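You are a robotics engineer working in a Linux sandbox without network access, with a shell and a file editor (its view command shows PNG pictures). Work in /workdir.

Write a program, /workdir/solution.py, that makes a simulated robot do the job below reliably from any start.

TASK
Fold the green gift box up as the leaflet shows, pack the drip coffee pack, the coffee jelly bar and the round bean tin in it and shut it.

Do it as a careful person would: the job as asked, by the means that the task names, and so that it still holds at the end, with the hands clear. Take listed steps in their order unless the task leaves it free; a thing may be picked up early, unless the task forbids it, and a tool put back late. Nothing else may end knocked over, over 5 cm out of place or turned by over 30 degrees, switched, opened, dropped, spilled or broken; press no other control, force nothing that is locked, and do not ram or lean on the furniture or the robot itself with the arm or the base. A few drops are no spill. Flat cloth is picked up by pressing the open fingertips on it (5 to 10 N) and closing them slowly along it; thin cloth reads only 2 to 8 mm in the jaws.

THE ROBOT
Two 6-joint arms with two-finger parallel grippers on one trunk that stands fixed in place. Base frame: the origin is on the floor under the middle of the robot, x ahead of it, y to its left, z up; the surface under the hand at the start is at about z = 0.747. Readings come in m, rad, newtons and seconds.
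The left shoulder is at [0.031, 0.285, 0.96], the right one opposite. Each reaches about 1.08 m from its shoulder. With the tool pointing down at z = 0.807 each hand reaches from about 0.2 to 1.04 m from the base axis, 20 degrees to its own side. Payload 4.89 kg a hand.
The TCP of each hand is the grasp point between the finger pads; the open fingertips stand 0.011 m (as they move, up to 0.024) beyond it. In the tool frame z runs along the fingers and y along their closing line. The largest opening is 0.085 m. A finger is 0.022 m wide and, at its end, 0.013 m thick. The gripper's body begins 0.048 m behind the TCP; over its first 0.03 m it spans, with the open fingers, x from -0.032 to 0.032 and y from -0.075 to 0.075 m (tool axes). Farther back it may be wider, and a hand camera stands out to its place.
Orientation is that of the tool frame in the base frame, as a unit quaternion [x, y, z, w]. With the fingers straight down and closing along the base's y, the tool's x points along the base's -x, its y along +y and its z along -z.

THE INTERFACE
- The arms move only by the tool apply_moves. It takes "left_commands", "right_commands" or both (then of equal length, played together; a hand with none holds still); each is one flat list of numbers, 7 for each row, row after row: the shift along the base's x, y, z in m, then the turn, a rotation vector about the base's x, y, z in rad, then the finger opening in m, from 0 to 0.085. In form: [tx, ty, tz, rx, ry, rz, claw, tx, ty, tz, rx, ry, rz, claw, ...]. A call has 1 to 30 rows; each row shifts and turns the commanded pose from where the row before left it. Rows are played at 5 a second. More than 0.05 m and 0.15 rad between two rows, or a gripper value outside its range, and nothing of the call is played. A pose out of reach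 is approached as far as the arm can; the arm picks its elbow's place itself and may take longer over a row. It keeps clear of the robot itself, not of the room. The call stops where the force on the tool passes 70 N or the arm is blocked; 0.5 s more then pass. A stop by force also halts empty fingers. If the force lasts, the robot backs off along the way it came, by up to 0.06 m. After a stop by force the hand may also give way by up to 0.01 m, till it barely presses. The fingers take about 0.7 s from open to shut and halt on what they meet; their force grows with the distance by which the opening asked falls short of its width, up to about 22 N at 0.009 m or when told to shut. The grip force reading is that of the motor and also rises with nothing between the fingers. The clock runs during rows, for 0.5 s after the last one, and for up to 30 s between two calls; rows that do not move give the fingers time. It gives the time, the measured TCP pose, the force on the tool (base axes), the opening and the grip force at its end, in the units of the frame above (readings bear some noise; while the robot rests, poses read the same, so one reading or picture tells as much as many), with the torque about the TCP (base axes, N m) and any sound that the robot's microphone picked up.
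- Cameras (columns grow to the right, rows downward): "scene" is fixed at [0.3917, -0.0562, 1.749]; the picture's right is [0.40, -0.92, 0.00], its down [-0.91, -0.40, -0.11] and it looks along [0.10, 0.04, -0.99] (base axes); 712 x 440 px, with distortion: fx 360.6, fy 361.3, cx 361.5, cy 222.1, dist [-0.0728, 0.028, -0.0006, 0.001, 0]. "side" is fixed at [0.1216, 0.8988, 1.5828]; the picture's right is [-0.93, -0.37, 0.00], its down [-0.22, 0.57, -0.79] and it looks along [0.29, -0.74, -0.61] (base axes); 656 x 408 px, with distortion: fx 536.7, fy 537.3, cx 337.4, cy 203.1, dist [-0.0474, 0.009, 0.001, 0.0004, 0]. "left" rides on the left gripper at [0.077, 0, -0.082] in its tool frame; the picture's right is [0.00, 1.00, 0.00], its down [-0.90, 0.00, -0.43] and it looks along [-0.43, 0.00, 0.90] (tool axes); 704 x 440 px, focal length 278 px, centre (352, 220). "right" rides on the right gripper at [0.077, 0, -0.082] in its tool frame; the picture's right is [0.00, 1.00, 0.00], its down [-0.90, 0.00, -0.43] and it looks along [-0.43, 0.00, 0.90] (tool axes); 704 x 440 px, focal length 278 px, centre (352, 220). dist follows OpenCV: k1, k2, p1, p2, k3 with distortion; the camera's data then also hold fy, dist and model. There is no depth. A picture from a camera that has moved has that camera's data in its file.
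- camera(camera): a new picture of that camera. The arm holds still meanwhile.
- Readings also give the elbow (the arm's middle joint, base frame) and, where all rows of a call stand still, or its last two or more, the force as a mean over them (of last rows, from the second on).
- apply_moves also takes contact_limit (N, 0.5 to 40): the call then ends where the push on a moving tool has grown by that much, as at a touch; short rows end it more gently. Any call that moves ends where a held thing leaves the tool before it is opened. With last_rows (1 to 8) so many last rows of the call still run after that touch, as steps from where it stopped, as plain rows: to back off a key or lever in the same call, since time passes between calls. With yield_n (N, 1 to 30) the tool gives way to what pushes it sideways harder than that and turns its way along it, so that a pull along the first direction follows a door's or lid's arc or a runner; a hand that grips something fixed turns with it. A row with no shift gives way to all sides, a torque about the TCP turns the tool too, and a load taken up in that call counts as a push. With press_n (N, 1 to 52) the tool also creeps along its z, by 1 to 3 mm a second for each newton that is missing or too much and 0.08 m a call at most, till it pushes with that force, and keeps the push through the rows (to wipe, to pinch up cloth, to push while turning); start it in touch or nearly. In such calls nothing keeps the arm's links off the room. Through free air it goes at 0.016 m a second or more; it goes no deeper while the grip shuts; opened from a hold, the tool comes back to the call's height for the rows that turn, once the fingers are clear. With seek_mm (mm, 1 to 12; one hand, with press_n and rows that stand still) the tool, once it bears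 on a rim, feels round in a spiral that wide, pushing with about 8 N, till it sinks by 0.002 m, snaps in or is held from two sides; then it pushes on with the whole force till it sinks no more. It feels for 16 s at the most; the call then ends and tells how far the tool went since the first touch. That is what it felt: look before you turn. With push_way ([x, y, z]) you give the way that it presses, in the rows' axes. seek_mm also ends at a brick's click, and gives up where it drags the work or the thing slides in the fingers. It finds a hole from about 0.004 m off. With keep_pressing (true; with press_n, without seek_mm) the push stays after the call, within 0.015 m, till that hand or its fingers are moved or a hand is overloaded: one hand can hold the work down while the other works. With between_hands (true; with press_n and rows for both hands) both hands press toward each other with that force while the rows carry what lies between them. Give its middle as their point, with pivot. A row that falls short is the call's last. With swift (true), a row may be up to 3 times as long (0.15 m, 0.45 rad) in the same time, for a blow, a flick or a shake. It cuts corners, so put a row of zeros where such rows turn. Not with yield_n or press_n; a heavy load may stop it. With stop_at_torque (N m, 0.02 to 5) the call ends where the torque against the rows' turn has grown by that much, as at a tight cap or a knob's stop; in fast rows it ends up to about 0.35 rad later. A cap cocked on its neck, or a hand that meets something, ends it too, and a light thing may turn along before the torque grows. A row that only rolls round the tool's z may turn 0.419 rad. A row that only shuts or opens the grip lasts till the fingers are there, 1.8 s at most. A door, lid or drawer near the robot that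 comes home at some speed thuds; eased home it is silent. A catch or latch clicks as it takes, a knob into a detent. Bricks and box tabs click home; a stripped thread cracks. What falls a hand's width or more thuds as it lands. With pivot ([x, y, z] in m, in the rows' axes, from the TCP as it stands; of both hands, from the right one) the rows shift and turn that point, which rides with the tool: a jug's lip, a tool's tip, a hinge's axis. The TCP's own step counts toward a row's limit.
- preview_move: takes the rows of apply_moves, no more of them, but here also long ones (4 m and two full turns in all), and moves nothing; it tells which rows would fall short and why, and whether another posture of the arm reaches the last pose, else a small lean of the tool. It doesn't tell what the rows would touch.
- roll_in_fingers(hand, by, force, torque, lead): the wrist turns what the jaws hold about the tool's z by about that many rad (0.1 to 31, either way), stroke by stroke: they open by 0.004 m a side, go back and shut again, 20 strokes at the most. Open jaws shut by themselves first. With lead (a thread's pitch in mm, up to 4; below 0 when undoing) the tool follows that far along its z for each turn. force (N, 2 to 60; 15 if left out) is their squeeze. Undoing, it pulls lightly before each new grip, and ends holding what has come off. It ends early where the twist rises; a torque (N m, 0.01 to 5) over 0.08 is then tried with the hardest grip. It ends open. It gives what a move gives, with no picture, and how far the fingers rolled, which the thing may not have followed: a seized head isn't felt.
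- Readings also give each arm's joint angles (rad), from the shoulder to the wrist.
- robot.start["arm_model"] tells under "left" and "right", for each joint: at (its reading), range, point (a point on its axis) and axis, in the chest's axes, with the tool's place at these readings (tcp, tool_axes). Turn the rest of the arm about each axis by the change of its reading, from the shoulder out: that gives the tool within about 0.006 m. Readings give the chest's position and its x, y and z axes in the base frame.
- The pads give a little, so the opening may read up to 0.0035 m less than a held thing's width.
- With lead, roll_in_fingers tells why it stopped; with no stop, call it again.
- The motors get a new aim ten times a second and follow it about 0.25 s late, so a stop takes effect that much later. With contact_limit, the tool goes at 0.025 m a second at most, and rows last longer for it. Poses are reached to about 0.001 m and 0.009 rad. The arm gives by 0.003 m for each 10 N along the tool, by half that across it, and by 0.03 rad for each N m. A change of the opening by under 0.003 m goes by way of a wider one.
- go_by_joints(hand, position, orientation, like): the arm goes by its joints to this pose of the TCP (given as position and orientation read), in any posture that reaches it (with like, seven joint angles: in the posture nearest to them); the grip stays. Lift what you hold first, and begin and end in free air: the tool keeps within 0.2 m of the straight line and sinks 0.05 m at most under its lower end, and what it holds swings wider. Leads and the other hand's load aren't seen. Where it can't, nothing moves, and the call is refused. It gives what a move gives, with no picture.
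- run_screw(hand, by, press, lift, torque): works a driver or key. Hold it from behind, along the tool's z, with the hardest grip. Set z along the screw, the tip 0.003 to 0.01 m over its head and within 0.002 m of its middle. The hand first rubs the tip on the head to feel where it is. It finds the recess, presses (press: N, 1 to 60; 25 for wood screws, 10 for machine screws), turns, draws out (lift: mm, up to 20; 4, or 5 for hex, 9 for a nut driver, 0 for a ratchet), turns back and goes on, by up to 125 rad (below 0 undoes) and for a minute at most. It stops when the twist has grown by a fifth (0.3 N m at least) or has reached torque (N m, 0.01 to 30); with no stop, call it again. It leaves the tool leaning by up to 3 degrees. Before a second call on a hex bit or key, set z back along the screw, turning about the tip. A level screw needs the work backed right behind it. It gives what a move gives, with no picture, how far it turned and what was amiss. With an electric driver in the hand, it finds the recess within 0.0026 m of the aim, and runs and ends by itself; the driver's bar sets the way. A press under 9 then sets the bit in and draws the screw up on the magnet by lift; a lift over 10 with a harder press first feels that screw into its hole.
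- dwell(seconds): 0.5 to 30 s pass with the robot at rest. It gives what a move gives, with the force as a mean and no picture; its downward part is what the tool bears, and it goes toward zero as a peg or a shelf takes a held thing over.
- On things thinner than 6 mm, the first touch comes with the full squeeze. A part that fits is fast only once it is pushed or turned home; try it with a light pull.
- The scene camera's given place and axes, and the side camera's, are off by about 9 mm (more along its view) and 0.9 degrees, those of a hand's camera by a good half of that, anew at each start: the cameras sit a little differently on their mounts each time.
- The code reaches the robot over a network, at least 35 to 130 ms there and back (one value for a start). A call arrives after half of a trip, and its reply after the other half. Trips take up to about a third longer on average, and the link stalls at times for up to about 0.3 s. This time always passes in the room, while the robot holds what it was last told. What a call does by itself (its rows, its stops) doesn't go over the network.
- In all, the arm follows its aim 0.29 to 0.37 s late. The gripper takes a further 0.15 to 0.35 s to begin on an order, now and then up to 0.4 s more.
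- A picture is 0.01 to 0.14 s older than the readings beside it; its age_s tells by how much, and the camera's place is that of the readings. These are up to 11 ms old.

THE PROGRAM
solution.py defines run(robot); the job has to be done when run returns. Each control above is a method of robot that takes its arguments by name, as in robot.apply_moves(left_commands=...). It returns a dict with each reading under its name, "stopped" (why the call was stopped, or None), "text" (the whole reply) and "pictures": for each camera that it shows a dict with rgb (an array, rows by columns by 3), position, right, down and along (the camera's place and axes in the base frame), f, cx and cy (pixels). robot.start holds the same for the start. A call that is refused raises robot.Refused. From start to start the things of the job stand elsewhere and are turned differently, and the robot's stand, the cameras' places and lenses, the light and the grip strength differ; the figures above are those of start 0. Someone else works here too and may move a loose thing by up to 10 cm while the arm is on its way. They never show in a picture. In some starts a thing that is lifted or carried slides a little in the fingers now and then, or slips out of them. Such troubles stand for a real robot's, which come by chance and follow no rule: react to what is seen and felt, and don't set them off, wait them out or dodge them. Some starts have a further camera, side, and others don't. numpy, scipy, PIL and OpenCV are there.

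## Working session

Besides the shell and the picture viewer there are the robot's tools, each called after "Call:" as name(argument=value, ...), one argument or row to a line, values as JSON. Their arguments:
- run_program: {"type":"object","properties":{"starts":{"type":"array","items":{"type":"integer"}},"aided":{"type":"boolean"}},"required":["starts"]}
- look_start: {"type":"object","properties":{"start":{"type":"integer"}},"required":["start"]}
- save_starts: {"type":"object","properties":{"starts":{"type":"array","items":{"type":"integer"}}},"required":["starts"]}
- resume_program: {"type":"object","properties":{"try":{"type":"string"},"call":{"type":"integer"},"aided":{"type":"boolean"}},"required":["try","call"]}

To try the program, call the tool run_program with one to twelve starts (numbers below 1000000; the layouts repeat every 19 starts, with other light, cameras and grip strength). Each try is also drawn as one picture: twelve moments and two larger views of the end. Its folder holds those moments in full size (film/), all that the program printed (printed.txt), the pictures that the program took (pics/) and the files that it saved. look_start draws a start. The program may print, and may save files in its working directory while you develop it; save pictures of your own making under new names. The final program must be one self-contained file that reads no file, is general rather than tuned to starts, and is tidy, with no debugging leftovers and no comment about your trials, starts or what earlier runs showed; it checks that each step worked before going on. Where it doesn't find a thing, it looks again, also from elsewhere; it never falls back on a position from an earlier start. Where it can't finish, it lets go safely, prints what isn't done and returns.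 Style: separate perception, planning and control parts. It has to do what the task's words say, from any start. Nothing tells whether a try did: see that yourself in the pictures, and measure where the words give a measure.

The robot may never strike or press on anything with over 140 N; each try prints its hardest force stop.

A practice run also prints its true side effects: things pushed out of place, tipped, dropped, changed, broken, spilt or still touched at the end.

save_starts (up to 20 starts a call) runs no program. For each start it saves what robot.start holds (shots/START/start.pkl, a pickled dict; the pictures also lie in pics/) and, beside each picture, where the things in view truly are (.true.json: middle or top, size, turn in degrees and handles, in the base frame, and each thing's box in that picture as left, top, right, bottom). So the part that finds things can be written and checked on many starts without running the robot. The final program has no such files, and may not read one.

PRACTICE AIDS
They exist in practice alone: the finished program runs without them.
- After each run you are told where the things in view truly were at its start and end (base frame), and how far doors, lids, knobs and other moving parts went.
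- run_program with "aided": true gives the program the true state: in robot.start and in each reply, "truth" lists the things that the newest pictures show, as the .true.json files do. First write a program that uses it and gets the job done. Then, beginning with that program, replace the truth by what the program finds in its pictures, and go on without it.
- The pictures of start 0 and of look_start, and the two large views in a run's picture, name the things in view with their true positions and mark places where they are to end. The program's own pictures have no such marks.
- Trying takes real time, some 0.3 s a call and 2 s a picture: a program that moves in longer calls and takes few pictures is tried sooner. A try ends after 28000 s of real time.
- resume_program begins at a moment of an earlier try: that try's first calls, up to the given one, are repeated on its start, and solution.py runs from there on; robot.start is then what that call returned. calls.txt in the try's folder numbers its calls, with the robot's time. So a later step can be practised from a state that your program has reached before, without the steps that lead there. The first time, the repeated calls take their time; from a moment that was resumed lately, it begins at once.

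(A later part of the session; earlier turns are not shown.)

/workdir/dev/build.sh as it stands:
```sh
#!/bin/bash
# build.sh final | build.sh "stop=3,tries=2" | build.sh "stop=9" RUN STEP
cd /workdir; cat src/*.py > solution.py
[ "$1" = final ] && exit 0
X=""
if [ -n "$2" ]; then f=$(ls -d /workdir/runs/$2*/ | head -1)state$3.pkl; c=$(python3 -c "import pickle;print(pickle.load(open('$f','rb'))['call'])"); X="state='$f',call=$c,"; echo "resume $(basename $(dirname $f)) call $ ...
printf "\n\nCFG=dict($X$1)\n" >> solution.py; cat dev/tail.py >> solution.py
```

```bash
cd /workdir; cat src/30_plan.py
```

```text
# ======================================================================================
# Planning: where things go, and the poses of the hands for each fold
# ======================================================================================

WIDE = 0.085
ARM_ROOT = vec(0.06, 0.42, 0.96)        # the left arm's first axis at shoulder height
ARM_REACH, WRIST = 0.90, 0.266          # from there to the wrist, and from the wrist to the fingertips
FINGERS = np.array([(x, side * y, -z) for x in (-0.011, 0.011) for side in (-1, 1)
                    for y, z in ((0.0065, 0), (0.013, 0.008), (0.013, 0.04))])
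UPRIGHT = 89.0                          # the back wall while the lid is worked
AJAR = 34.0                             # the lid while the tuck flap is folded: the wings are just inside the walls
FOLDED = 65.0                           # a flap that is folded further than this cannot be outside its wall


def leaning(hand, out=0.0, back=0.0, roll=0.0):
    """Fingers down, with the hand leaning to its own side and to -u. A roll of 90 has the camera outside."""
    return turn(V, -back) * turn(U, -SIDE[hand] * out) * turn(Z, -SIDE[hand] * roll) * DOWN


def standoff(rot, normal):
    """How far the shut fingertips stay from a panel's middle plane when they touch it on the side `normal`."""
    return float((rot.apply(FINGERS) @ -normal).max()) + HALF_CARD


def within_reach(hand, pose):
    """The pose, leaning toward the shoulder about its fingertips as far as the arm's length asks."""
    root = ARM_ROOT * vec(1, SIDE[hand], 1)
    for lean in range(0, 31, 2):
        trial = pose.turned(turn(np.cross(Z, root - pose.tip), lean), pose.tip)
        if np.linalg.norm(trial.tip - trial.rot.apply(Z) * WRIST - root) < ARM_REACH:
            break
    return trial


def lookout(place, hand, aside=0.24, ahead=0.0, height=0.27, heading=0.0):
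    """A hand clear of the work, with its camera on it."""
    frame = Placed(place.x, place.y)
    return within_reach(hand, frame.hand((ahead, SIDE[hand] * aside, height), turn(Z, heading) * DOWN, WIDE))


# ---- Room on the table

class Layout:
    """The free table top, and where the box and the goods should go on it."""

    def __init__(self, table, blank):
        self.table = table
        band = table[:, np.abs(GRID_Y[0] - blank.y) < 0.25].mean(axis=1)
        self.near = float(GRID_X[np.argmax(band > 0.5), 0])
        self.backdrop = (cv2.dilate(table.astype(np.uint8), disc(0.02)) > 0) | (GRID_X < self.near + 0.05)
        self.blocked = cv2.dilate((~table & (GRID_X > self.near + 0.06)).astype(np.uint8), disc(0.03)) > 0

    def room_for(self, box, wishes):
        """The box, shifted to lie on the free table and near the wished-for places (place, weight)."""
        half = int(0.3 / CELL)
        shape = stencil(box, half)
        trouble = np.pad(self.blocked + 0.1 * (GRID_X < self.near - 0.03), half).astype(np.float32)
        cost = cv2.matchTemplate(trouble, shape, cv2.TM_CCORR) * CELL ** 2 * 10
        for place, weight in wishes:
            cost += weight * ((GRID_X - place.x) ** 2 + (GRID_Y - place.y) ** 2)
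        cell = np.unravel_index(np.argmin(cost), cost.shape)
        return replace(box, x=float(GRID_X[cell]), y=float(GRID_Y[cell]))

    def folding_place(self, box):
        """Square to the robot, near the table's edge, where both hands reach round the open blank."""
        wish = Placed(float(np.clip(0.56, self.near + 0.07, self.near + 0.11)), 0.07)
        return self.room_for(replace(box, yaw=0.0), [(wish, 1.0)])

    def packing_place(self, box):
        """Between the hands, and far enough from the robot's body for them to lean toward it."""
        return replace(box, x=max(box.x, 0.6), y=float(np.clip(box.y, 0.03, 0.11)), yaw=0.0)

    def route(self, box, goal):
        """The places through which the blank slides and turns to a goal."""
        span, stops = wrap(goal.yaw - box.yaw), [box]
        count = int(abs(span) / 12) + 1
        for step in range(count):
            stop = replace(box, yaw=box.yaw + span * step / count)
            stops.append(self.room_for(stop, [(goal, 1.0), (stops[-1], 0.5 if step else 2.0)]))
        return stops + [replace(goal, yaw=box.yaw + span)]

    def keep_clear(self, blank):
        """The cells that the blank and the fingers will pass over."""
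        goal = self.folding_place(blank)
        zone = np.any([footprint(stop, 0.03) for stop in self.route(blank, goal)], axis=0)
        return zone | ((np.abs(GRID_X - goal.x) < 0.11) & (np.abs(GRID_Y - goal.y) < 0.285))

    def parking_place(self, good, others, zone):
        """The nearest free place for a good outside the zone, with its length along x."""
        taken = np.any([cv2.dilate(zone.astype(np.uint8), disc(0.06)) > 0,
                        cv2.dilate(self.blocked.astype(np.uint8), disc(0.05)) > 0,
                        *[footprint(other, 0.075) for other in others]], axis=0)
        free = ~taken & (GRID_X > max(self.near + 0.07, 0.38)) & (np.hypot(GRID_X, GRID_Y) < 0.97)
        cost = np.where(free, np.hypot(GRID_X - good.x, GRID_Y - good.y), np.inf)
        cell = np.unravel_index(np.argmin(cost), cost.shape)
        return replace(good, x=float(GRID_X[cell]), y=float(GRID_Y[cell]), yaw=0.0) if free.any() else None


# ---- The front and the back wall

LIFT_V = 0.035                          # beside the notch in the front wall's edge


def floor_hold(box, hand, v):
    """A fingertip on the floor, in line with the other hand's push on the front wall and leaning away from it."""
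    away = unit(box.way(0.6, 0, 0) + SIDE[hand] * V)
    rot = turn(np.cross(Z, away), 32) * DOWN
    return Pose(box.point(0.032, v, HALF_CARD + standoff(rot, Z)), rot)


def edge_finger(box, v, u, z, back=0.0):
    """The shut fingers in front of the front wall, with their leading edge at (u, z)."""
    rot = turn(V, -back) * DOWN
    return box.hand(vec(u, v, z) + rot.apply(0.011 * U), rot)


def edge_ramp(box, v, top):
    """Pushes against the flat wall's edge and rises with it. The finger gains on the edge's arc all the way, so
    the blank slides a little under the holding hand and the push that carries the edge up never slackens."""
    length = FRONT_U - FLOOR_U
    gains = {-0.004: 0.0045, 0.004: 0.007, 0.012: 0.008, 0.02: 0.009, 0.031: 0.0105, 0.042: 0.011}
    return [edge_finger(box, v, gain - FLOOR_U - np.sqrt(length ** 2 - z ** 2), z)
            for z, gain in gains.items() if z <= top]


def wall_push(box, v):
    """From under the lifted edge until the front wall is past upright."""
    arc = ((0.075, 4, 0), (0.064, 4, 0), (0.057, 12, 3), (0.057, 25, 7), (0.057, 38, 11), (0.055, 52, 15),
           (0.048, 68, 15), (0.045, 85, 15), (0.045, 100, 15))
    return [edge_finger(box, v, -FLOOR_U - radius * cos(angle), radius * sin(angle), back)
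            for radius, angle, back in arc]


def front_grip(box, hand, wall, floor=0.0, width=0.0, height=0.03, out=30, roll=-90):
    """The fingers astride the front wall, which is folded by `wall` on a floor tipped up by `floor`."""
    radius = 2 * FLOOR_U + 0.002 * min(1, floor / 30)
    crease = vec(FLOOR_U - radius * cos(floor), SIDE[hand] * 0.035, radius * sin(floor) + HALF_CARD)
    tilt = floor + wall - 90
    return box.hand(crease + turn(V, tilt).apply(Z) * height, leaning(hand, out, -tilt, roll), width)


def carried(pose, start, stop):
    """The pose of a hand that holds a thing, once the thing has gone from one place to another."""
    return pose.turned(turn(Z, stop.yaw - start.yaw), start.centre).shifted(stop.centre - start.centre)


def lid_hold(box, hand):
    rot = leaning(hand, 45, -12, -90)
    return box.hand((0.215, SIDE[hand] * 0.055, 0.0095), rot)


def floor_flip(box, hand):
    """Carries the floor over the back crease. The hand stays nearly upright, the front wall giving way."""
    return [front_grip(box, hand, 90 - floor + np.clip(floor - 100, 0, 20), floor)
            for floor in (0, 10, 20, 30, 45, 60, 75, 90, 105, 120, 130, 136)]


# ---- The ears and the side walls

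def ear_sweep(box, hand, wall):
    """A finger that sweeps one wall's ear from flat to well past its fold. The back ear is met with the hand
    rolled, to stay clear of the lid's wing."""
    s, end = SIDE[hand], 1 if wall == "back" else -1
    if wall == "front":
        stages = [(angle, 15, 0, 0, 0.024) for angle in (-25, 0, 22, 45, 67, 90, 112, 135)]
    else:
        stages = [(-15, 43, 0, 90, 0.04), (0, 40, 0, 90, 0.034), (22, 40, 5, 75, 0.026), (45, 38, 12, 50, 0.022),
                  (67, 32, 20, 25, 0.022), (90, 25, 25, 5, 0.022), (112, 18, 25, 0, 0.022), (135, 15, 25, 0, 0.022)]
    fold = box.value(wall)
    upward, inward = vec(end * cos(fold), 0, sin(fold)), vec(-end * sin(fold), 0, cos(fold))
    poses = []
    for angle, out, back, roll, height in stages:
        rot = leaning(hand, out, back, roll)
        along, behind = s * V * cos(angle) + inward * sin(angle), s * V * sin(angle) - inward * cos(angle)
        point = vec(end * FLOOR_U, s * EAR_V, HALF_CARD) + upward * height + along * 0.036
        poses.append(box.hand(point + behind * standoff(rot, behind), rot))
    return poses


def strip_finger(box, hand, radius, angle, out=45):
    """A finger under a side strip, on an arc about its crease."""
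    rot = leaning(hand, out, 0, -90)
    touch = vec(0, SIDE[hand] * (FLOOR_V + radius * cos(angle)), radius * sin(angle))
    return box.hand(touch - rot.apply(0.011 * U), rot)


def ear_press(box, hand, u, z):
    """The open fingers over the top edges of the two ears of one side."""
    return box.hand((u, SIDE[hand] * 0.093, z), leaning(hand, 12, 0, 90), 0.068)


def roll_finger(box, hand, v, z, width=0.042):
    """The open hand that rolls a side strip over the ears, by the place of its inner finger."""
    return box.hand((-0.006, SIDE[hand] * v, z), leaning(hand, 0, 8), width, finger=-SIDE[hand] * V)


def rim_press(box, hand, z):
    return box.hand((0, SIDE[hand] * 0.088, z), leaning(hand, 15, 12))


# ---- The goods

# Each good's v where it is set down, which leaves the hand room between the walls, and where it is to end.
SLOTS = {DRIP: (0.011, 0.051), JELLY: (-0.022, -0.059), TIN: (-0.009, -0.009)}
LOW, HIGH = 0.05, 0.11                  # how high a good is carried over the table, and over the box
BETWEEN = 0.014                         # the tin is let go at this level, with the fingers just over its neighbours


def good_grip(good, hand, height=0.0, heading=0.0, width=0.0):
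    """The fingers across a good, `height` over the grasp; of the headings that fit, the one nearest `heading`."""
    kind = good.kind
    yaw = heading if kind.is_round else heading + wrap(good.yaw - heading, 180)
    depth = 0.01 if kind.is_round else 0.015
    pose = Placed(good.x, good.y, yaw).hand((0, 0, kind.height - depth + height), DOWN, kind.width)
    return within_reach(hand, pose).opened(width)


def in_box(box, kind, v):
    return Good(*box.point(0, v, 0)[:2], box.yaw, kind)


def way_to_box(grip, hand, box, kind):
    """From the pose `grip`, carries a good low round the open lid to the side of the box, and lifts it there."""
    s, aside = SIDE[hand], 0.22
    beside = in_box(box.moved(-0.02, 0), kind, s * aside)
    return [grip.shifted(box.way(0, s * max(0, aside - s * box.local(grip.tip)[1]), 0)),
            *[good_grip(beside, hand, height) for height in (LOW, HIGH)]]


def has_room(good, box, radius=0.08):
    """Whether the open hand can come down on a good without meeting what stands up of the box."""
    return not (around(good, radius) & footprint(box, 0, taller_than=0.02)).any()


def away_from(good, box):
    """The box, slid sideways until the hand has room to spare round the good."""
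    step = -0.01 * np.sign(box.local(good.centre)[1] or 1)
    while not has_room(good, box, 0.095):
        box = box.moved(0, step)
    return box


def is_in_box(good, box):
    u, v, _ = box.local(good.centre)
    return abs(u) < FLOOR_U and abs(v) < FLOOR_V


def is_in_place(good, box):
    """Whether a good in the box is square and far enough toward its end to leave room for the tin."""
    end = SLOTS[good.kind][1]
    short = np.sign(end) * (end - box.local(good.centre)[1])
    return good.kind is TIN or (short < 0.004 and abs(wrap(good.yaw - box.yaw, 180)) < 6)


def over_box(box, v):
    """The hand's camera right over the front wall, where it sees all of the floor."""
    return box.hand((0.02, v, 0.165), DOWN)


def good_pusher(box, kind, v, above=0.0):
    """The flat back of a fingertip against a good at v, on the side away from the good's end of the box."""
    behind = -np.sign(SLOTS[kind][1]) * (kind.width / 2 + 0.0113)
    return box.hand((0, v + behind, kind.height - 0.007 + above), DOWN)


# ---- The lid

def lid_angle(box):
    """How many degrees past upright the lid is."""
    return box.value("back") + box.value("lid") - 90


def with_lid(box, shut, **folds):
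    """The box with its lid `shut` degrees past upright."""
    return box.changed({"back": UPRIGHT, "lid": shut + 90 - UPRIGHT, **folds})


def wing_fork(box, hand, wing, width, away=0.0, aside=0.0):
    """The fingers astride a wing from the lid's far end; `away` draws the hand back and `aside` outward."""
    s = SIDE[hand]
    rot, shift = box.changed({f"{hand} wing": wing}).frames()[f"{hand} wing"]
    fingers = facing(vec(-cos(5), -s * sin(5), 0), s * V)
    middle = rot @ vec(0.199 + away, s * 0.1155, 0) + shift
    return box.hand(middle + s * aside * V, Rotation.from_matrix(rot) * fingers, width)


def way_to_wing(box, hand, wing):
    """From beside the box to just beyond a wing's far end, with the fingers open."""
    return [box.hand((0, SIDE[hand] * 0.22, 0.25), DOWN, 0.04),
            *[wing_fork(box, hand, wing, 0.04, 0.05, aside) for aside in (0.06, 0)]]


def lid_clamp(box, hand, away):
    """From the side, one finger on the lid and one under its folded wing; `away` draws the hand back."""
    s = SIDE[hand]
    rot, shift = box.frames()["lid"]
    fingers = Rotation.from_matrix(rot) * facing(vec(-1, -s, 0), vec(-1, s, 0))
    middle = rot @ vec(LID_U + 0.061, s * 0.065, WING_DEPTH / 2 - HALF_CARD) + shift
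    return box.hand(middle - fingers.apply(away * Z), fingers, WING_DEPTH).opened(WIDE)


def tuck_finger(box, hand, tuck, radius=0.04, back=20, gap=0.0):
    """The front finger of the open hand on the outside of the tuck flap."""
    rot = leaning(hand, 10, back, 90)
    flap, shift = box.changed({"tuck": tuck}).frames()["tuck"]
    outside, closing = -flap[:, 2], rot.apply(V)
    corner = min(0, -np.sign(closing @ U) * 0.0065 * closing @ outside) - 0.011 * abs(rot.apply(U) @ outside)
    point = flap @ vec(TUCK_U + radius, SIDE[hand] * 0.01, 0) + shift + outside * (HALF_CARD + gap - corner)
    return box.hand(point, rot, 0.05, finger=-U)


def lid_corner(box, hand, tuck):
    """One fingertip on the lid and one on the tuck flap: the opening sets the flap's angle."""
    frames = box.changed({"tuck": tuck}).frames()
    on_tuck, on_lid = (frames[name][0] @ vec(TUCK_U + u, 0, -HALF_CARD) + frames[name][1]
                       for name, u in (("tuck", 0.036), ("lid", -0.036)))
    fingers = np.cross(V, on_lid - on_tuck)
    return box.hand((on_tuck + on_lid) / 2, facing(fingers, SIDE[hand] * V), float(np.linalg.norm(on_lid - on_tuck)))


def lid_press(box, hand, back):
    """The open hand with its rear fingertip on the lid, and the other one in front of the tuck flap."""
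    rot, shift = box.frames()["lid"]
    return box.hand(rot @ vec(TUCK_U - 0.036, 0, -HALF_CARD) + shift, leaning(hand, 0, back, 90), 0.0445, finger=U)


def lid_closing(box, hand):
    """The hand's way from the lid's present angle until it is shut."""
    stops = [(lid_corner, *stop) for stop in ((40, 107), (46, 116), (52, 121), (58, 119), (64, 113), (68, 106))]
    stops += [(lid_press, *stop) for stop in ((72, 18), (78, 5), (84, -3), (89, -3))]
    return [pose(with_lid(box, shut), hand, angle) for pose, shut, angle in stops if shut > min(lid_angle(box) - 6, 80)]
```

```bash
cd /workdir; cat src/20_vision.py
```

```text
# ======================================================================================
# Perception
# ======================================================================================

CELL = 0.005
GRID_X, GRID_Y = np.meshgrid(np.arange(0.1, 1.3, CELL), np.arange(-0.8, 0.9, CELL), indexing="ij")
MOUNT_SPREAD = {True: vec(*[0.008] * 3, *[0.004] * 3), False: vec(*[0.014] * 3, *[0.008] * 3)}


def sort_colours(rgb):
    """Colour name -> which pixels have it. Ratios of the channels are used, so shade does no harm."""
    red, green, blue = np.moveaxis(cv2.GaussianBlur(rgb.astype(np.float32), (0, 0), 0.7) + 4, 2, 0)
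    greenish, warm = np.log(green / red), np.log(green / blue)
    dark = (np.abs(greenish) < 0.15) & (np.abs(warm) < 0.35) & (green < 100)
    dark = cv2.morphologyEx(dark.astype(np.uint8), cv2.MORPH_CLOSE, np.ones((7, 7))) > 0
    return {
        "card": (greenish > 0.17) & (warm > 0.08) & (green > 24),
        "wood": (greenish < -0.06) & (greenish > -0.55) & (warm > 0.19) & (warm < 0.68) & (red > 45) & ~dark,
        "red": (greenish < np.where(warm < 0.15, -0.35, -0.62)) & (warm < 0.45) & (red > 45),
        "blue": (greenish > 0.2) & (warm < -0.22) & (blue > 60),
        "gold": (greenish > -0.62) & (greenish < 0) & (warm > 0.68) & (red > 60),
        "pale": (np.abs(greenish) < 0.16) & (np.abs(warm) < 0.19) & (green > 85),
        "dark": dark,
    }


class View:
    """One picture without its lens distortion. `mount` is the camera's error: a turn and a shift."""

    def __init__(self, name, picture, mount):
        self.name, self.mount = name, mount
        self.focus = vec(picture["f"], picture.get("fy", picture["f"]))
        self.middle = vec(picture["cx"], picture["cy"])
        self.eye = np.asarray(picture["position"], float)
        self.axes = np.array([picture["right"], picture["down"], picture["along"]], float)
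        rgb = np.ascontiguousarray(picture["rgb"], np.uint8)
        if picture.get("dist") is not None:
            lens = np.column_stack([np.diag([*self.focus, 0])[:, :2], [*self.middle, 1]])
            rgb = cv2.undistort(rgb, lens, np.asarray(picture["dist"], float))
        self.size = rgb.shape[:2]
        self.colours = sort_colours(rgb)
        red, green = rgb[..., 0].astype(np.float32), rgb[..., 1].astype(np.float32)
        self.greenness = (green - red) / (green + red + 8)

    def project(self, points, mount=None):
        """The pixels of these points; those behind the lens land far outside the picture."""
        mount = self.mount if mount is None else mount
        seen = (points - self.eye) @ (cv2.Rodrigues(mount[:3])[0] @ self.axes).T + mount[3:]
        return seen[..., :2] / np.maximum(seen[..., 2:], 0.005) * self.focus + self.middle

    def is_clear_of(self, thing):
        """Whether all of the thing lies in front of the lens."""
        return ((np.vstack(thing.faces()) - self.eye) @ self.axes[2]).min() > 0.03

    def silhouette(self, thing):
        faces, mask = thing.faces(self.eye), np.zeros(self.size, np.uint8)
        corners = np.round(self.project(np.vstack(faces)) * 16).astype(np.int32)
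        for outline in np.split(corners, np.cumsum([len(face) for face in faces])[:-1]):
            cv2.fillPoly(mask, [outline], 1, cv2.LINE_8, 4)
        return mask

    def keep_to(self, table):
        """Forgets the card that has no table behind it: pictures and plants farther off are green too."""
        rows, columns = np.indices(self.size, np.float32)
        rays = np.dstack([(np.dstack([columns, rows]) - self.middle) / self.focus, np.ones(self.size)]) @ self.axes
        spots = self.eye + rays * (TABLE - self.eye[2]) / np.minimum(rays[..., 2:], -0.01)
        self.colours["card"] &= sample(table.astype(np.float32), grid_cells(spots)) > 0.5

    def from_above(self, mask, height=0.0):
        """A mask of this picture laid out on the grid, at a height over the table."""
        pixels = self.project(np.dstack([GRID_X, GRID_Y, np.full_like(GRID_X, TABLE + height)]))
        return sample(mask.astype(np.float32), pixels)


def grid_cells(points):
    """The column and the row of the grid under each point."""
    return (points[..., 1::-1] - vec(GRID_Y[0, 0], GRID_X[0, 0])) / CELL


def sample(image, pixels):
    return cv2.remap(image, np.clip(pixels, -9, 9999).astype(np.float32), None, cv2.INTER_LINEAR)


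class Evidence:
    """Scores a thing's silhouette: its own colours count for it, the background's against it."""

    def __init__(self, views, own, background):
        self.views = views
        self.weights = [sum(view.colours[name].astype(np.float32) for name in own)
                        - sum(view.colours[name].astype(np.float32) for name in background) for view in views]

    def score(self, thing):
        total = 0.0
        for view, weight in zip(self.views, self.weights):
            mask = view.silhouette(thing)
            left, top, wide, high = cv2.boundingRect(mask)
            area = np.s_[top:top + high, left:left + wide]
            total += float((weight[area] * mask[area]).sum())
        return total

    def best(self, things):
        return max(things, key=self.score)

    def climb(self, thing, steps):
        """Shifts a thing along its own axes and turns it, by so many mm or half degrees, while the score rises."""
        score = self.score(thing)
        for step in steps:
            for _ in range(12):
                before = score
                for u, v, swing in step * np.vstack([np.eye(3), -np.eye(3)]):
                    trial = thing.moved(u / 1000, v / 1000, swing / 2)
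                    trial_score = self.score(trial)
                    if trial_score > score:
                        thing, score = trial, trial_score
                if score == before:
                    break
        return thing


def outline_samples():
    """Points round all panels: for each the two corners that it lies between, and its share of the way."""
    samples, first = [], 0
    for *_, outline in PANELS.values():
        for i in range(len(outline)):
            j = (i + 1) % len(outline)
            count = int(np.linalg.norm(outline[j] - outline[i]) / 0.005)
            samples += [(first + i, first + j, (k + 0.5) / count) for k in range(count)]
        first += len(outline)
    start, end, share = np.array(samples).T
    return start.astype(int), end.astype(int), share[:, None]


OUTLINE = outline_samples()


class Contour:
    """Where the card ends and the table begins in one view, sought within `reach` pixels of a box's outline."""

    def __init__(self, view, box, reach):
        self.view = view
        start, end, share = OUTLINE
        corners = view.project(np.vstack(box.faces(view.eye)))
        pixels = corners[start] * (1 - share) + corners[end] * share
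        along = corners[end] - corners[start]
        normals = along[:, ::-1] * vec(1, -1) / (np.linalg.norm(along, axis=1, keepdims=True) + 1e-9)

        def across(image, offsets):
            return sample(image.astype(np.float32), pixels[:, None] + normals[:, None] * offsets[..., None])

        covered = across(view.silhouette(box), vec(-3, 3)) > 0.5
        normals = normals * np.where(covered[:, 1:], -1, 1)
        offsets = np.arange(-reach - 3.0, reach + 4)
        card, wood = (across(view.colours[name], offsets) > 0.5 for name in ("card", "wood"))
        edge = card[:, :-6] & card[:, 1:-5] & wood[:, 5:-1] & wood[:, 6:]
        nearest = offsets[3:-3][np.argmin(np.where(edge, np.abs(offsets[3:-3]), 99), axis=1)]
        for _ in range(2):
            profile = across(view.greenness, nearest[:, None] + np.linspace(-2.5, 2.5, 11))
            inside = (profile - profile[:, -1:]) / np.maximum(profile[:, :1] - profile[:, -1:], 0.05)
            nearest = nearest + (np.clip(inside, 0, 1).sum(axis=1) - 0.5) * 0.5 - 2.5
        outer = covered[:, 0] != covered[:, 1]
        self.used = outer & edge.any(axis=1)
        self.expected = int((outer & (card | wood)[:, [reach, reach + 6]].all(axis=1)).sum())
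        self.normals = normals[self.used]
        self.pixels = (pixels + normals * nearest[:, None])[self.used]

    def misfit(self, box, mount):
        start, end, share = (part[self.used] for part in OUTLINE)
        corners = np.vstack(box.faces(self.view.eye))
        pixels = self.view.project(corners[start] * (1 - share) + corners[end] * share, mount)
        return ((pixels - self.pixels) * self.normals).sum(axis=1)


def fit_outline(views, box, spreads, reaches, mounts=None):
    """Fits a box's outline to the edges of the card in the views, by robust least squares.

    `spreads` tells which of the box's values may change, and how far they are likely to. The cameras'
    `mounts`, if given, are fitted too, in place. Returns the box, the share of its outline that lies on
    an edge, and how uncertain its place is.
    """
    names, cameras = list(spreads), list(mounts or {})
    spread = np.concatenate([list(spreads.values())] + [MOUNT_SPREAD[name in HANDS] for name in cameras])
    prior = np.concatenate([[box.value(name) for name in names], np.zeros(6 * len(cameras))])
    state = np.concatenate([prior[:len(names)]] + [mounts[name] for name in cameras])

    def unpack(values):
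        return box.changed(dict(zip(names, values))), dict(zip(cameras, values[len(names):].reshape(-1, 6)))

    def misfit(values):
        trial, trial_mounts = unpack(values)
        return np.concatenate([contour.misfit(trial, trial_mounts.get(contour.view.name)) for contour in contours])

    for reach in reaches:
        contours = [Contour(view, unpack(state)[0], reach) for view in views]
        error = misfit(state)
        slopes = np.column_stack([(misfit(state + step) - error) * 1e3 for step in np.diag(spread) * 1e-3])
        step = np.zeros(len(state))
        for _ in range(4):
            weighted = slopes.T / (1 + ((error + slopes @ step) / (0.25 * reach)) ** 2)
            normal = weighted @ slopes + np.eye(len(state))
            step = -np.linalg.solve(normal, weighted @ error + (state - prior) / spread)
        state = state + step * spread
        for name, mount in unpack(state)[1].items():
            mounts[name][:] = mount
    agreement = (np.abs(misfit(state)) < 1.5).sum() / max(sum(contour.expected for contour in contours), 40)
    doubt = np.sqrt(np.diag(np.linalg.inv(normal))) * spread
    return unpack(state)[0], agreement, float(np.linalg.norm(doubt[:3] * vec(1, 1, 0.002)))


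def fit_box(views, box, unsure, far=False):
    """The box fitted near its expected state. The `unsure` folds are tried at all their angles; with `far`
    so is a wide area round it. Returns what fit_outline returns."""
    views = [view for view in views if view.is_clear_of(box)]
    evidence, expected = Evidence(views, ("card",), ("wood",)), box
    if far:
        shifts = np.arange(-0.125, 0.13, 0.025)
        box = evidence.best(replace(box, x=box.x + x, y=box.y + y) for x in shifts for y in shifts)
        box = evidence.best(replace(box, yaw=box.yaw + yaw) for yaw in range(-60, 61, 10))
    for steps in ((8, 4), (4, 2)):
        box = evidence.climb(box, steps)
        for name in unsure:
            likely = expected.value(name)
            trials = [box.changed({name: angle}) for angle in (likely, *range(0, 101, 5))]
            box = max(trials, key=lambda trial: evidence.score(trial) - 5 * abs(trial.value(name) - likely))
    spreads = {"x": 0.01, "y": 0.01, "yaw": 3.0}
    spreads.update({name: 5.0 if name in unsure else 2.0 for name in PANELS if name != "floor"})
    return fit_outline(views, box, spreads, (6, 4, 3, 2))


def stencil(box, half):
    """The box's shape from above on a small grid, with its origin `half` cells from each border."""
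    shape = np.zeros((2 * half + 1, 2 * half + 1), np.float32)
    for face in box.faces():
        cv2.fillPoly(shape, [np.round((face - box.centre)[:, 1::-1] / CELL + half).astype(np.int32)], 1.0)
    return shape


def find_blank(views):
    """The flat blank's rough place, by matching its shape to the card seen from above; or None."""
    card = np.sum([view.from_above(view.colours["card"]) for view in views], axis=0)
    wood = np.sum([view.from_above(view.colours["wood"]) for view in views], axis=0)
    half = int(0.3 / CELL)
    votes = np.pad((card - wood) / np.maximum(card + wood, 1), half)
    best, blank = 0.55, None
    for yaw in range(-180, 180, 4):
        shape = stencil(Box(yaw=yaw), half)
        match = cv2.matchTemplate(votes, shape, cv2.TM_CCORR) / shape.sum()
        cell = np.unravel_index(np.argmax(match), match.shape)
        if match[cell] > best:
            best, blank = match[cell], Box(GRID_X[cell], GRID_Y[cell], yaw)
    return blank


def around(place, radius):
    """The cells of the grid within a radius of a place."""
    return np.hypot(GRID_X - place.x, GRID_Y - place.y) < radius


def disc(radius):
    cells = 2 * int(round(radius / CELL)) + 1
    return cv2.getStructuringElement(cv2.MORPH_ELLIPSE, (cells, cells))


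def local_share(layer, radius):
    return cv2.filter2D(layer, -1, disc(radius) / disc(radius).sum())


def fit_good(views, guess):
    """The good fitted near a guess, and how well its colours and its outline match there (0 to 1)."""
    kind = guess.kind
    evidence = Evidence(views, {kind.mark, kind.body}, ("wood", "card"))
    good = guess
    for steps in ((8,), (8, 4, 2, 1, 0.5)):
        if not kind.is_round:
            good = evidence.best(replace(good, yaw=yaw) for yaw in (good.yaw, *range(-90, 90, 15)))
        good = evidence.climb(good, steps)
    quality = 0.0
    for view in views:
        mask = view.silhouette(good)
        ring = cv2.dilate(mask, np.ones((11, 11))) > cv2.dilate(mask, np.ones((5, 5)))
        if mask.sum() > 80:
            inside, table = mask > 0, view.colours["wood"] | view.colours["card"]
            marked = min(1.0, view.colours[kind.mark][inside].mean() / 0.06)
            coloured = min(1.0, (view.colours[kind.mark] | view.colours[kind.body])[inside].mean() / 0.5)
            quality = max(quality, marked * coloured * (1 - table[inside].mean()) ** 2 * table[ring].mean())
    return good, quality


def find_good(views, kind, region, least=0.35):
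    """The good of this kind within a region of the grid, or None if nothing there has the `least` quality."""
    likely = np.zeros_like(GRID_X, np.float32)
    for view in views:
        mark, body, table = (view.from_above(mask, kind.height) for mask in (
            view.colours[kind.mark], view.colours[kind.mark] | view.colours[kind.body],
            view.colours["wood"] | view.colours["card"]))
        likely += np.minimum(local_share(mark, 0.035), 0.05) * local_share(body, 0.02) * local_share(table, 0.08)
    likely, found = likely * region, []
    while len(found) < 3 and likely.max() > 0.003:
        cell = np.unravel_index(np.argmax(likely), likely.shape)
        found.append(fit_good(views, Good(GRID_X[cell], GRID_Y[cell], 0.0, kind)))
        likely[around(Placed(GRID_X[cell], GRID_Y[cell]), 0.07)] = 0
    good, quality = max(found, key=lambda pair: pair[1], default=(None, 0.0))
    return good if quality > least else None


def find_table(views, blank):
    """The cells of the grid that are table top, bare or with small things on it, round the blank."""
    bare = np.any([view.from_above(view.colours["wood"]) > 0.5 for view in views], axis=0).astype(np.uint8)
    bare = cv2.morphologyEx(bare, cv2.MORPH_OPEN, disc(0.015))
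    front = np.percentile([GRID_X[:, 0][row > 0].min() for row in (bare * around(blank, 0.3)).T if row.any()], 15)
    covered = footprint(blank, 0.01) & (GRID_X >= front)
    top = cv2.morphologyEx(bare | covered, cv2.MORPH_CLOSE, disc(0.045))
    _, labels = cv2.connectedComponents(top)
    return labels == np.bincount(labels[covered]).argmax()


def footprint(thing, margin, taller_than=0.0):
    """The cells of the grid under a thing, or under its taller parts alone, or within a margin of these."""
    mask = np.zeros(GRID_X.shape, np.uint8)
    for face in thing.faces():
        if face[:, 2].max() > TABLE + taller_than:
            cv2.fillPoly(mask, [np.round(grid_cells(face)).astype(np.int32)], 1)
    return cv2.dilate(mask, disc(margin)) > 0


class Eyes:
    """The cameras, and what has been learnt of how they sit on their mounts."""

    def __init__(self, robot):
        self.robot = robot
        self.mounts = {name: np.zeros(6) for name in robot.start["pictures"]}

    def first_views(self):
        return [View(name, picture, self.mounts[name]) for name, picture in self.robot.start["pictures"].items()]

    def views(self, *cameras):
        return [View(name, self.robot.camera(camera=name)["pictures"][name], self.mounts[name])
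                for name in cameras or ("scene", *HANDS)]

    def calibrate(self, views):
        """Fits the mounts and the flat blank together. Returns the blank, or None if they do not agree."""
        blank = find_blank(views)
        if blank is None:
            return None
        for mount in self.mounts.values():
            mount[:] = 0
        spreads = {"x": 0.03, "y": 0.03, "yaw": 5.0}
        blank, agreement, _ = fit_outline(views, blank, spreads, (14, 10, 8, 5, 3, 2, 2), self.mounts)
        return blank if agreement > 0.85 else None
```

```bash
cd /workdir; cat src/00_head.py src/40_control.py; sed -n 110,170p src/10_model.py
```

```text
"""Fold the green gift box as its leaflet shows, pack the three coffee goods in it and shut it.

The file has six parts: geometry, models of the things, perception, planning, control and the job.
Lengths are in m and angles in degrees. The box's own frame lies on the table under the middle of
its floor: u points to the lid, v to the left and z up.
"""
import re
from contextlib import suppress
from dataclasses import dataclass, field, replace
from functools import partial

import cv2
import numpy as np
from scipy.spatial.transform import Rotation

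# ======================================================================================
# Geometry
# ======================================================================================

TABLE = 0.747
TIP = 0.024                     # the shut fingertips stand this far beyond the TCP
U, V, Z = np.eye(3)
HANDS = ("left", "right")
SIDE = {"left": 1, "right": -1}
OTHER = {"left": "right", "right": "left"}


def vec(*parts):
    return np.array(parts, float)


def unit(way):
    return np.asarray(way, float) / np.linalg.norm(way)


def sin(angle):
    return np.sin(np.radians(angle))


def cos(angle):
    return np.cos(np.radians(angle))


def wrap(angle, period=360):
    return (angle + period / 2) % period - period / 2


def turn(axis, angle):
    return Rotation.from_rotvec(unit(axis) * np.radians(angle))


def facing(fingers, camera):
    """The tool's orientation with its fingers along one way and its camera toward another."""
    z = unit(fingers)
    x = unit(camera - z * np.dot(camera, z))
    return Rotation.from_matrix(np.column_stack([x, np.cross(z, x), z]))


DOWN = facing(-Z, -U)


def finger_length(width):
    """How far the fingertips stand beyond the TCP at this opening."""
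    return float(np.interp(width, [0.02, 0.04, 0.06, 0.085], [TIP, 0.0225, 0.019, 0.011]))


@dataclass(frozen=True)
class Pose:
    """A hand: the place of its fingertips if they were shut, its orientation and its opening."""
    tip: np.ndarray
    rot: Rotation
    width: float = 0.0

    @property
    def tcp(self):
        return self.tip - self.rot.apply(TIP * Z)

    @property
    def heading(self):
        """The turn about the vertical, counted from the pose DOWN."""
        *_, z, w = (self.rot * DOWN.inv()).as_quat()
        return wrap(2 * np.degrees(np.arctan2(z, w)))

    def shifted(self, shift):
        return replace(self, tip=self.tip + shift)

    def opened(self, width):
        return replace(self, width=width)

    def turned(self, rotation, centre):
        return Pose(centre + rotation.apply(self.tip - centre), rotation * self.rot, self.width)

    def toward(self, goal, share):
        swing = Rotation.from_rotvec((goal.rot * self.rot.inv()).as_rotvec() * share)
        return Pose(self.tip + (goal.tip - self.tip) * share, swing * self.rot, goal.width)


# ======================================================================================
# Control
# ======================================================================================

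ROW_TIME, MOST_ROWS = 0.2, 30


class Mishap(Exception):
    """A move, a grip or a look did not go as planned; the step may be tried again."""


class Arms:
    """Moves the hands through poses, and keeps track of what they were last told and what they felt."""

    def __init__(self, robot):
        self.robot, self.reading, self.clicks = robot, robot.start, 0
        self.aim = {hand: self.measured(hand).opened(min(WIDE, self.width(hand))) for hand in HANDS}

    def measured(self, hand):
        rot = Rotation.from_quat(self.reading[f"{hand}_orientation"])
        return Pose(np.array(self.reading[f"{hand}_position"]) + rot.apply(TIP * Z), rot, self.width(hand))

    def width(self, hand):
        return max(0.0, float(self.reading[f"{hand}_width"]))

    def call(self, control, **arguments):
        try:
            self.reading = getattr(self.robot, control)(**arguments)
        except self.robot.Refused as refusal:
            raise Mishap(f"{control} was refused: {refusal}") from refusal
        self.clicks += sum(line.count("click") for line in self.reading["text"].splitlines() if "heard" in line)

    def rows(self, paths, speed, spin):
        """The paths cut into rows of poses, in step with each other and led by the present aims."""
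        rows = [{hand: self.aim[hand] for hand in paths}]
        for goals in zip(*paths.values()):
            starts, goals = rows[-1], dict(zip(paths, goals))
            time = max(max(np.linalg.norm(goals[hand].tip - starts[hand].tip) / speed,
                           np.degrees((goals[hand].rot * starts[hand].rot.inv()).magnitude()) / spin) for hand in paths)
            count = max(1, int(np.ceil(time / ROW_TIME - 1e-6)))
            rows += [{hand: starts[hand].toward(goals[hand], (i + 1) / count) for hand in paths} for i in range(count)]
        return rows

    def play(self, rows, options):
        commands = {f"{hand}_commands": [float(number) for last, row in zip(rows, rows[1:]) for number in (
            *(row[hand].tcp - last[hand].tcp), *(row[hand].rot * last[hand].rot.inv()).as_rotvec(), row[hand].width)]
            for hand in rows[0]}
        self.call("apply_moves", **commands, **options)
        stopped, fell_short = self.reading["stopped"], "out of reach" in self.reading["text"]
        for hand, pose in rows[-1].items():
            on_course = not (stopped or fell_short or "press_n" in options)
            self.aim[hand] = pose if on_course else self.measured(hand).opened(pose.width)
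        if fell_short and any(np.linalg.norm(pose.tcp - self.aim[hand].tcp) > 0.004 for hand, pose in rows[-1].items()):
            raise Mishap("a pose was out of reach")
        return stopped

    def move(self, paths, speed=0.22, spin=40, rest=0, carrying=False, **options):
        """Moves the hands, each to a pose or through a list of poses. Returns whether a touch ended the move."""
        paths = {hand: path if isinstance(path, list) else [path] for hand, path in paths.items()}
        rows = self.rows({hand: path + path[-1:] * rest for hand, path in paths.items()}, speed, spin)
        while len(rows) > 1:
            stopped = self.play(rows[:MOST_ROWS + 1], options)
            if not stopped:
                rows = rows[MOST_ROWS:]
            elif "as much as was asked" in stopped:
                return True
            elif "left the tool" in stopped and not carrying:
                # Card that slides out from between the fingers ends the call too: go on with the rest.
                played = int(re.search(r"row (\d+)", stopped).group(1))
                rest_of_rows = rows[min(played + 1, len(rows) - 1):]
                rows = self.rows({hand: [row[hand] for row in rest_of_rows] for hand in paths}, speed, spin)
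            else:
                raise Mishap(stopped.split(";")[0])
        return False

    def go(self, hand, path, **how):
        return self.move({hand: path}, **how)

    def shift(self, hand, shift, **how):
        return self.go(hand, self.aim[hand].shifted(shift), **how)

    def grip(self, hand, width, **how):
        self.go(hand, self.aim[hand].opened(width), rest=3, **how)

    def wait(self, seconds):
        self.call("dwell", seconds=seconds)

    def press(self, hand, force, keep=False, rest=6):
        """Presses straight down from where the hand is."""
        self.go(hand, self.aim[hand], rest=rest, press_n=force, push_way=[0, 0, -1], keep_pressing=keep)

    def at_level(self, hand, height):
        """The hand's present aim, taken straight up or down to a height in the base frame."""
        return self.aim[hand].shifted((height - self.aim[hand].tip[2]) * Z)

    def hold_down(self, hand, pose, force):
        """Sets a fingertip down from just above a pose and keeps it pressing."""
        self.go(hand, pose.shifted(0.012 * Z))
        self.go(hand, pose.shifted(0.002 * Z), speed=0.05)
        self.press(hand, force, keep=True)

    def lift_off(self, hand, shift=0.03 * Z):
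        """Ends a press. The push lingers in the robot's own aim, so that is set anew in free air."""
        self.shift(hand, shift)
        pose = self.measured(hand).opened(self.aim[hand].width)
        self.call("go_by_joints", hand=hand, position=pose.tcp.tolist(), orientation=pose.rot.as_quat().tolist(),
                  like=list(self.reading[f"{hand}_joint angles"]))
        self.aim[hand] = pose


        frames = {None: (np.eye(3), HALF_CARD * Z)}
        for name, (parent, crease, axis, _) in PANELS.items():
            rot, shift = frames[parent]
            fold = turn_matrix(axis, self.value(name))
            frames[name] = (rot @ fold, rot @ (crease - fold @ crease) + shift)
        return frames

    def faces(self, eye=None):
        """The panels' outlines in the base frame; with `eye`, those of the sides seen from there."""
        frames, yaw, faces = self.frames(), turn_matrix(Z, self.yaw), []
        for name, (*_, outline) in PANELS.items():
            rot, shift = yaw @ frames[name][0], yaw @ frames[name][1] + self.centre
            corners = outline @ rot.T + shift
            if eye is not None:
                corners = corners + rot[:, 2] * HALF_CARD * np.sign(rot[:, 2] @ (eye - corners[0]))
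            faces.append(corners)
        return faces


@dataclass(frozen=True)
class Kind:
    """One of the goods: its size, and the colours that it is known by."""
    name: str
    length: float
    width: float
    height: float
    mark: str
    body: str

    @property
    def is_round(self):
        return self.length == self.width


DRIP = Kind("drip coffee pack", 0.085, 0.052, 0.022, "blue", "pale")
JELLY = Kind("coffee jelly bar", 0.090, 0.032, 0.020, "red", "red")
TIN = Kind("round bean tin", 0.055, 0.055, 0.022, "gold", "dark")
GOODS = (DRIP, JELLY, TIN)


@dataclass(frozen=True)
class Good(Placed):
    """One of the goods, with its length along its own u."""
    kind: Kind = None

    def faces(self, eye=None):
        if self.kind.is_round:
            outline = [(cos(angle), sin(angle), 0) for angle in range(0, 360, 30)]
        else:
            outline = [(1, 1, 0), (-1, 1, 0), (-1, -1, 0), (1, -1, 0)]
        foot = (np.array(outline) * vec(self.kind.length, self.kind.width, 0) / 2) @ turn_matrix(Z, self.yaw).T
        foot = foot + self.centre
        top = foot + self.kind.height * Z
        return [top] + [np.array([foot[i - 1], foot[i], top[i], top[i - 1]]) for i in range(len(foot))]
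```

```bash
cd /workdir; cat dev/tail.py
```

```text
# ---------------------------------------------------------------- development tail
import builtins as _b, sys as _sys, pickle as _pk, os as _os, traceback as _tb, time as _time, json as _json
_log=open('log.txt','a')
def print(*a): _b.print('!!',*a,file=_log,flush=True)
def _w(*a): _b.print(*a,file=_log,flush=True)
_T={}; _N=[CFG.get('call',0)]; _last=['']
def _short(n):
    n=n.replace('green gift box','').strip()
    return {'':'floor','front wall':'front','back wall':'back','tuck flap':'tuck'}.get(n,n.replace('lid wing','wing').replace('outer wall','outer').replace('wall top','bridge').replace('inner wall','inner'))
def _ab(n): return ''.join(w[0] for w in n.split()) if ' ' in n else 'lid' if n=='lid' else n[:2]
def _note(r):
    for t in r.get('truth') or []: _T[_short(t['name'])]=t
def _truebox():
    if 'floor' not in _T: return None
    f=_T['floor']; yaw=f['yaw']+90
    for a,b in(('left outer','right outer'),):
        if a in _T and b in _T:
            d=np.array(_T[a]['pivot'])-_T[b]['pivot']; y=np.degrees(np.arctan2(-d[0],d[1]))
            if abs(wrap(y-yaw))<0.7: yaw=y
    return Box(f['centre'][0],f['centre'][1],wrap(yaw),{n:t['now'] for n,t in _T.items() if n in PANELS and 'now' in t})
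def _where():
    f=_sys._getframe(2); out=[]
    while f:
        if isinstance(f.f_locals.get('self'),Job) and f.f_code.co_name not in('attempt','<lambda>'): out.append(f'{f.f_code.co_name}:{f.f_lineno}')
        f=f.f_back
    return '<'.join(out[:2])
_prev={}
class _Spy:
    def __init__(s,robot): s.r=robot; s.start=robot.start; s.Refused=robot.Refused; _note(robot.start)
    def __getattr__(s,name):
        def f(**k):
            _N[0]+=1; r=getattr(s.r,name)(**k); _note(r)
            if name=='camera':
                p=r['pictures'][k['camera']]; p['_n']=_N[0]; return r
            hs=[h for h in HANDS if h+'_commands' in k or k.get('hand')==h]
            line=f"  {_N[0]} {r['t']:.0f}s {_where()} "+' '.join(f"{h[0].upper()}{np.round(r[h+'_force']).astype(int).tolist()}w{r[h+'_width']*1e3:.1f}".replace(' ','') for h in hs)
            b=_truebox()
            if b is not None:
                now={'x':round(b.x*1e3),'y':round(b.y*1e3),'yaw':round(b.yaw),'tilt':_T['floor'].get('tilt',0),**{_ab(n):round(a) for n,a in b.folds.items()}}
                for kd in GOODS:
                    if kd.name in _T: t=_T[kd.name]; now[kd.name.split()[-2][:3]]=(*[round(x*1e3) for x in t['centre'][:2]],round(t['centre'][2]*1e3-747),round(t['yaw']),t.get('tilt',0))
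                ch={n:a for n,a in now.items() if n not in _prev or np.abs(np.subtract(a,_prev[n])).max()>=2}; _prev.update(ch)
                line+=' '+' '.join(f'{n}={a}'.replace(' ','') for n,a in ch.items())
            _w(line)
            for l in r['text'].split('\n'):
                if l.split(':')[0].split('_')[0] not in('t','left','right','chest position','chest axes','stops so far') and 'joints allow' not in l and 'as much as was asked' not in l and l!=_last[0]:
                    _w('   >>',l[:260])
                    if 'hardest' in l: _last[0]=l
            return r
        return f
_fit=fit_box
def fit_box(views,box,unsure,far=False):
    t0=_time.time(); out=_fit(views,box,unsure,far); b=out[0]; t=_truebox()
    line=f"LOOK {_N[0]} {_where()} {'FAR ' if far else ''}ag{out[1]:.2f} d{out[2]*1e3:.1f} "
    if t is not None:
        e=t.local(b.centre)*1e3; line+=f"e({e[0]:.1f},{e[1]:.1f},{wrap(b.yaw-t.yaw):.1f}) "+' '.join(f"{_ab(n)}={b.value(n):.0f}/{a:.0f}" for n,a in t.folds.items() if n in unsure or abs(b.value(n)-a)>6)
    else: line+=f"({b.x*1e3:.0f},{b.y*1e3:.0f},{b.yaw:.1f}) "+' '.join(f"{_ab(n)}={b.value(n):.0f}" for n in unsure)
    _w(line)
    with open('looks.jsonl','a') as f: f.write(_json.dumps(dict(call=_N[0],where=_where(),pics=[(v._n,v.name,v.mount.tolist()) for v in views],prior=vars(box),unsure=unsure,far=far,got=vars(b),true=t and vars(t)),default=float)+'\n')
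    return out
_vi=View.__init__
def _vinit(s,name,picture,mount): _vi(s,name,picture,mount); s._n=picture.get('_n',0)
View.__init__=_vinit
_fg=find_good
def find_good(views,kind,region,*a):
    g=_fg(views,kind,region,*a); t=_T.get(kind.name)
    line=f"GOOD {_N[0]} {kind.name.split()[-2]} "
    if g is None: line+='none'
    else: line+=f"({g.x*1e3:.0f},{g.y*1e3:.0f},{g.yaw:.0f}) q{fit_good(views,g)[1]:.2f}"+(f" e({(g.x-t['centre'][0])*1e3:.1f},{(g.y-t['centre'][1])*1e3:.1f},{0 if kind.is_round else wrap(g.yaw-t['yaw'],180):.0f})" if t else '')
    _w(line); return g
_cal=Eyes.calibrate
def _calibrate(s,views):
    b=_cal(s,views); t=_truebox()
    _w('CAL',b and (round(b.x,4),round(b.y,4),round(b.yaw,2)),b and t and (np.round(t.local(b.centre)*1e3,1)[:2].tolist(),round(wrap(b.yaw-t.yaw),2)),[(v._n,v.name[0]) for v in views]); return b
Eyes.calibrate=_calibrate
if CFG.get('split'):
    _mv=Arms.move
    def _move(s,paths,**k):
        global MOST_ROWS
        low=min(p.tip[2] for h,path in paths.items() for p in (path if isinstance(path,list) else [path])+[s.aim[h]])
        MOST_ROWS=CFG['split'] if low<TABLE+0.2 and not({'press_n','contact_limit'}&set(k)) else 30
        return _mv(s,paths,**k)
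    Arms.move=_move
def run(robot):
    job=Job(_Spy(robot)); first=0; t0=_time.time()
    if 'state' in CFG:
        st=_pk.load(open(CFG['state'],'rb')); first=st['step']; job.eyes.mounts=st['mounts']; job.holder=st['holder']; _T.update(st['truth'])
        job.box=Box(**st['box']); job.layout=Layout(st['table'],Placed(0,st['y0'])); job.arms.aim={h:Pose(t,Rotation.from_quat(q),w) for h,(t,q,w) in st['aim'].items()}; y0=st['y0']
    if 'exp' in CFG:
        try: exec(open('/workdir/dev/'+CFG['exp']+'.py').read(),{**globals(),'job':job,'arms':job.arms})
        except Exception: _w('!! CRASH',_tb.format_exc())
        return
    steps=job.steps()
    for i,(what,action,folds) in list(enumerate(steps))[first:CFG.get('stop',99)]:
        _w(f'== {i} {what} call {_N[0]} real {_time.time()-t0:.0f}s')
        if i:
            if i==1: y0=job.box.y
            _pk.dump(dict(step=i,call=_N[0],mounts=job.eyes.mounts,holder=job.holder,truth=_T,box=vars(job.box),table=job.layout.table,y0=y0,aim={h:(p.tip,p.rot.as_quat(),p.width) for h,p in job.arms.aim.items()}),open(f'state{i}.pkl','wb'))
        try: job.attempt(action,folds,CFG.get('tries',4))
        except Mishap as m:
            _w('!! FAILED',what,m); _b.print('FAILED',what)
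            with suppress(Mishap): job.withdraw()
            return
        except Exception: _w('!! CRASH',_tb.format_exc()); _b.print('CRASH',what); return
    _w(f'== end call {_N[0]} real {_time.time()-t0:.0f}s'); _b.print('END')
if 'drop' in CFG:
    # drop={'coffee':v,'jelly':v,'bean':v} or a seed: lets go of each good once, when it passes |v| on the last leg
    _pl=Arms.play; _dropped=set(); _run0=run
    def _play(s,rows,options):
        f=_sys._getframe(2); job=f.f_back.f_locals.get('self') if f.f_code.co_name=='go' else None
        if isinstance(job,Job) and job.carrier and f.f_back.f_code.co_name=='carry' and job.box.value('left inner')>70:
            h=job.carrier; k=job.load.kind; n=k.name.split()[-2]; vs=[job.box.local(r[h].tip)[1]*SIDE[h] for r in rows]
            D=CFG['drop']
            at=D.get(n) if isinstance(D,dict) else np.random.default_rng(int(abs(job.load.x)*1e5)+D).uniform(0.04,0.17)
            if at is not None and n not in _dropped and vs[0]>0.19 and vs[-1]<0.05:
                _dropped.add(n); i=next(i for i,v in enumerate(vs) if v<at); _w('DROP',n,round(at,3),'row',i,round(vs[i],3))
                sh=job.box.way(0,SIDE[h]*(at-vs[i]),0)
                rows=[{h:(r[h].shifted(sh) if 0<j<len(rows)-1 else r[h]).opened(k.width+0.012 if j>=i else 0.0)} if j else r for j,r in enumerate(rows)]
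                rows=[rows[0],{h:rows[0][h].toward(rows[1][h],0.5).opened(0.0)}]+rows[1:-1]+[{h:rows[-2][h].toward(rows[-1][h],0.5)},rows[-1]]
                _pl(s,rows,options); s.grip(h,0.0); job.eyes.views('scene',OTHER[h]); return None
        return _pl(s,rows,options)
    Arms.play=_play
```

```bash
cd /workdir; dev/build.sh "tries=4,stop=15,drop=dict(coffee=0.095,jelly=0.095,bean=0.095)" 058_start160 11
```

```text
resume 058_start160 call 319
```

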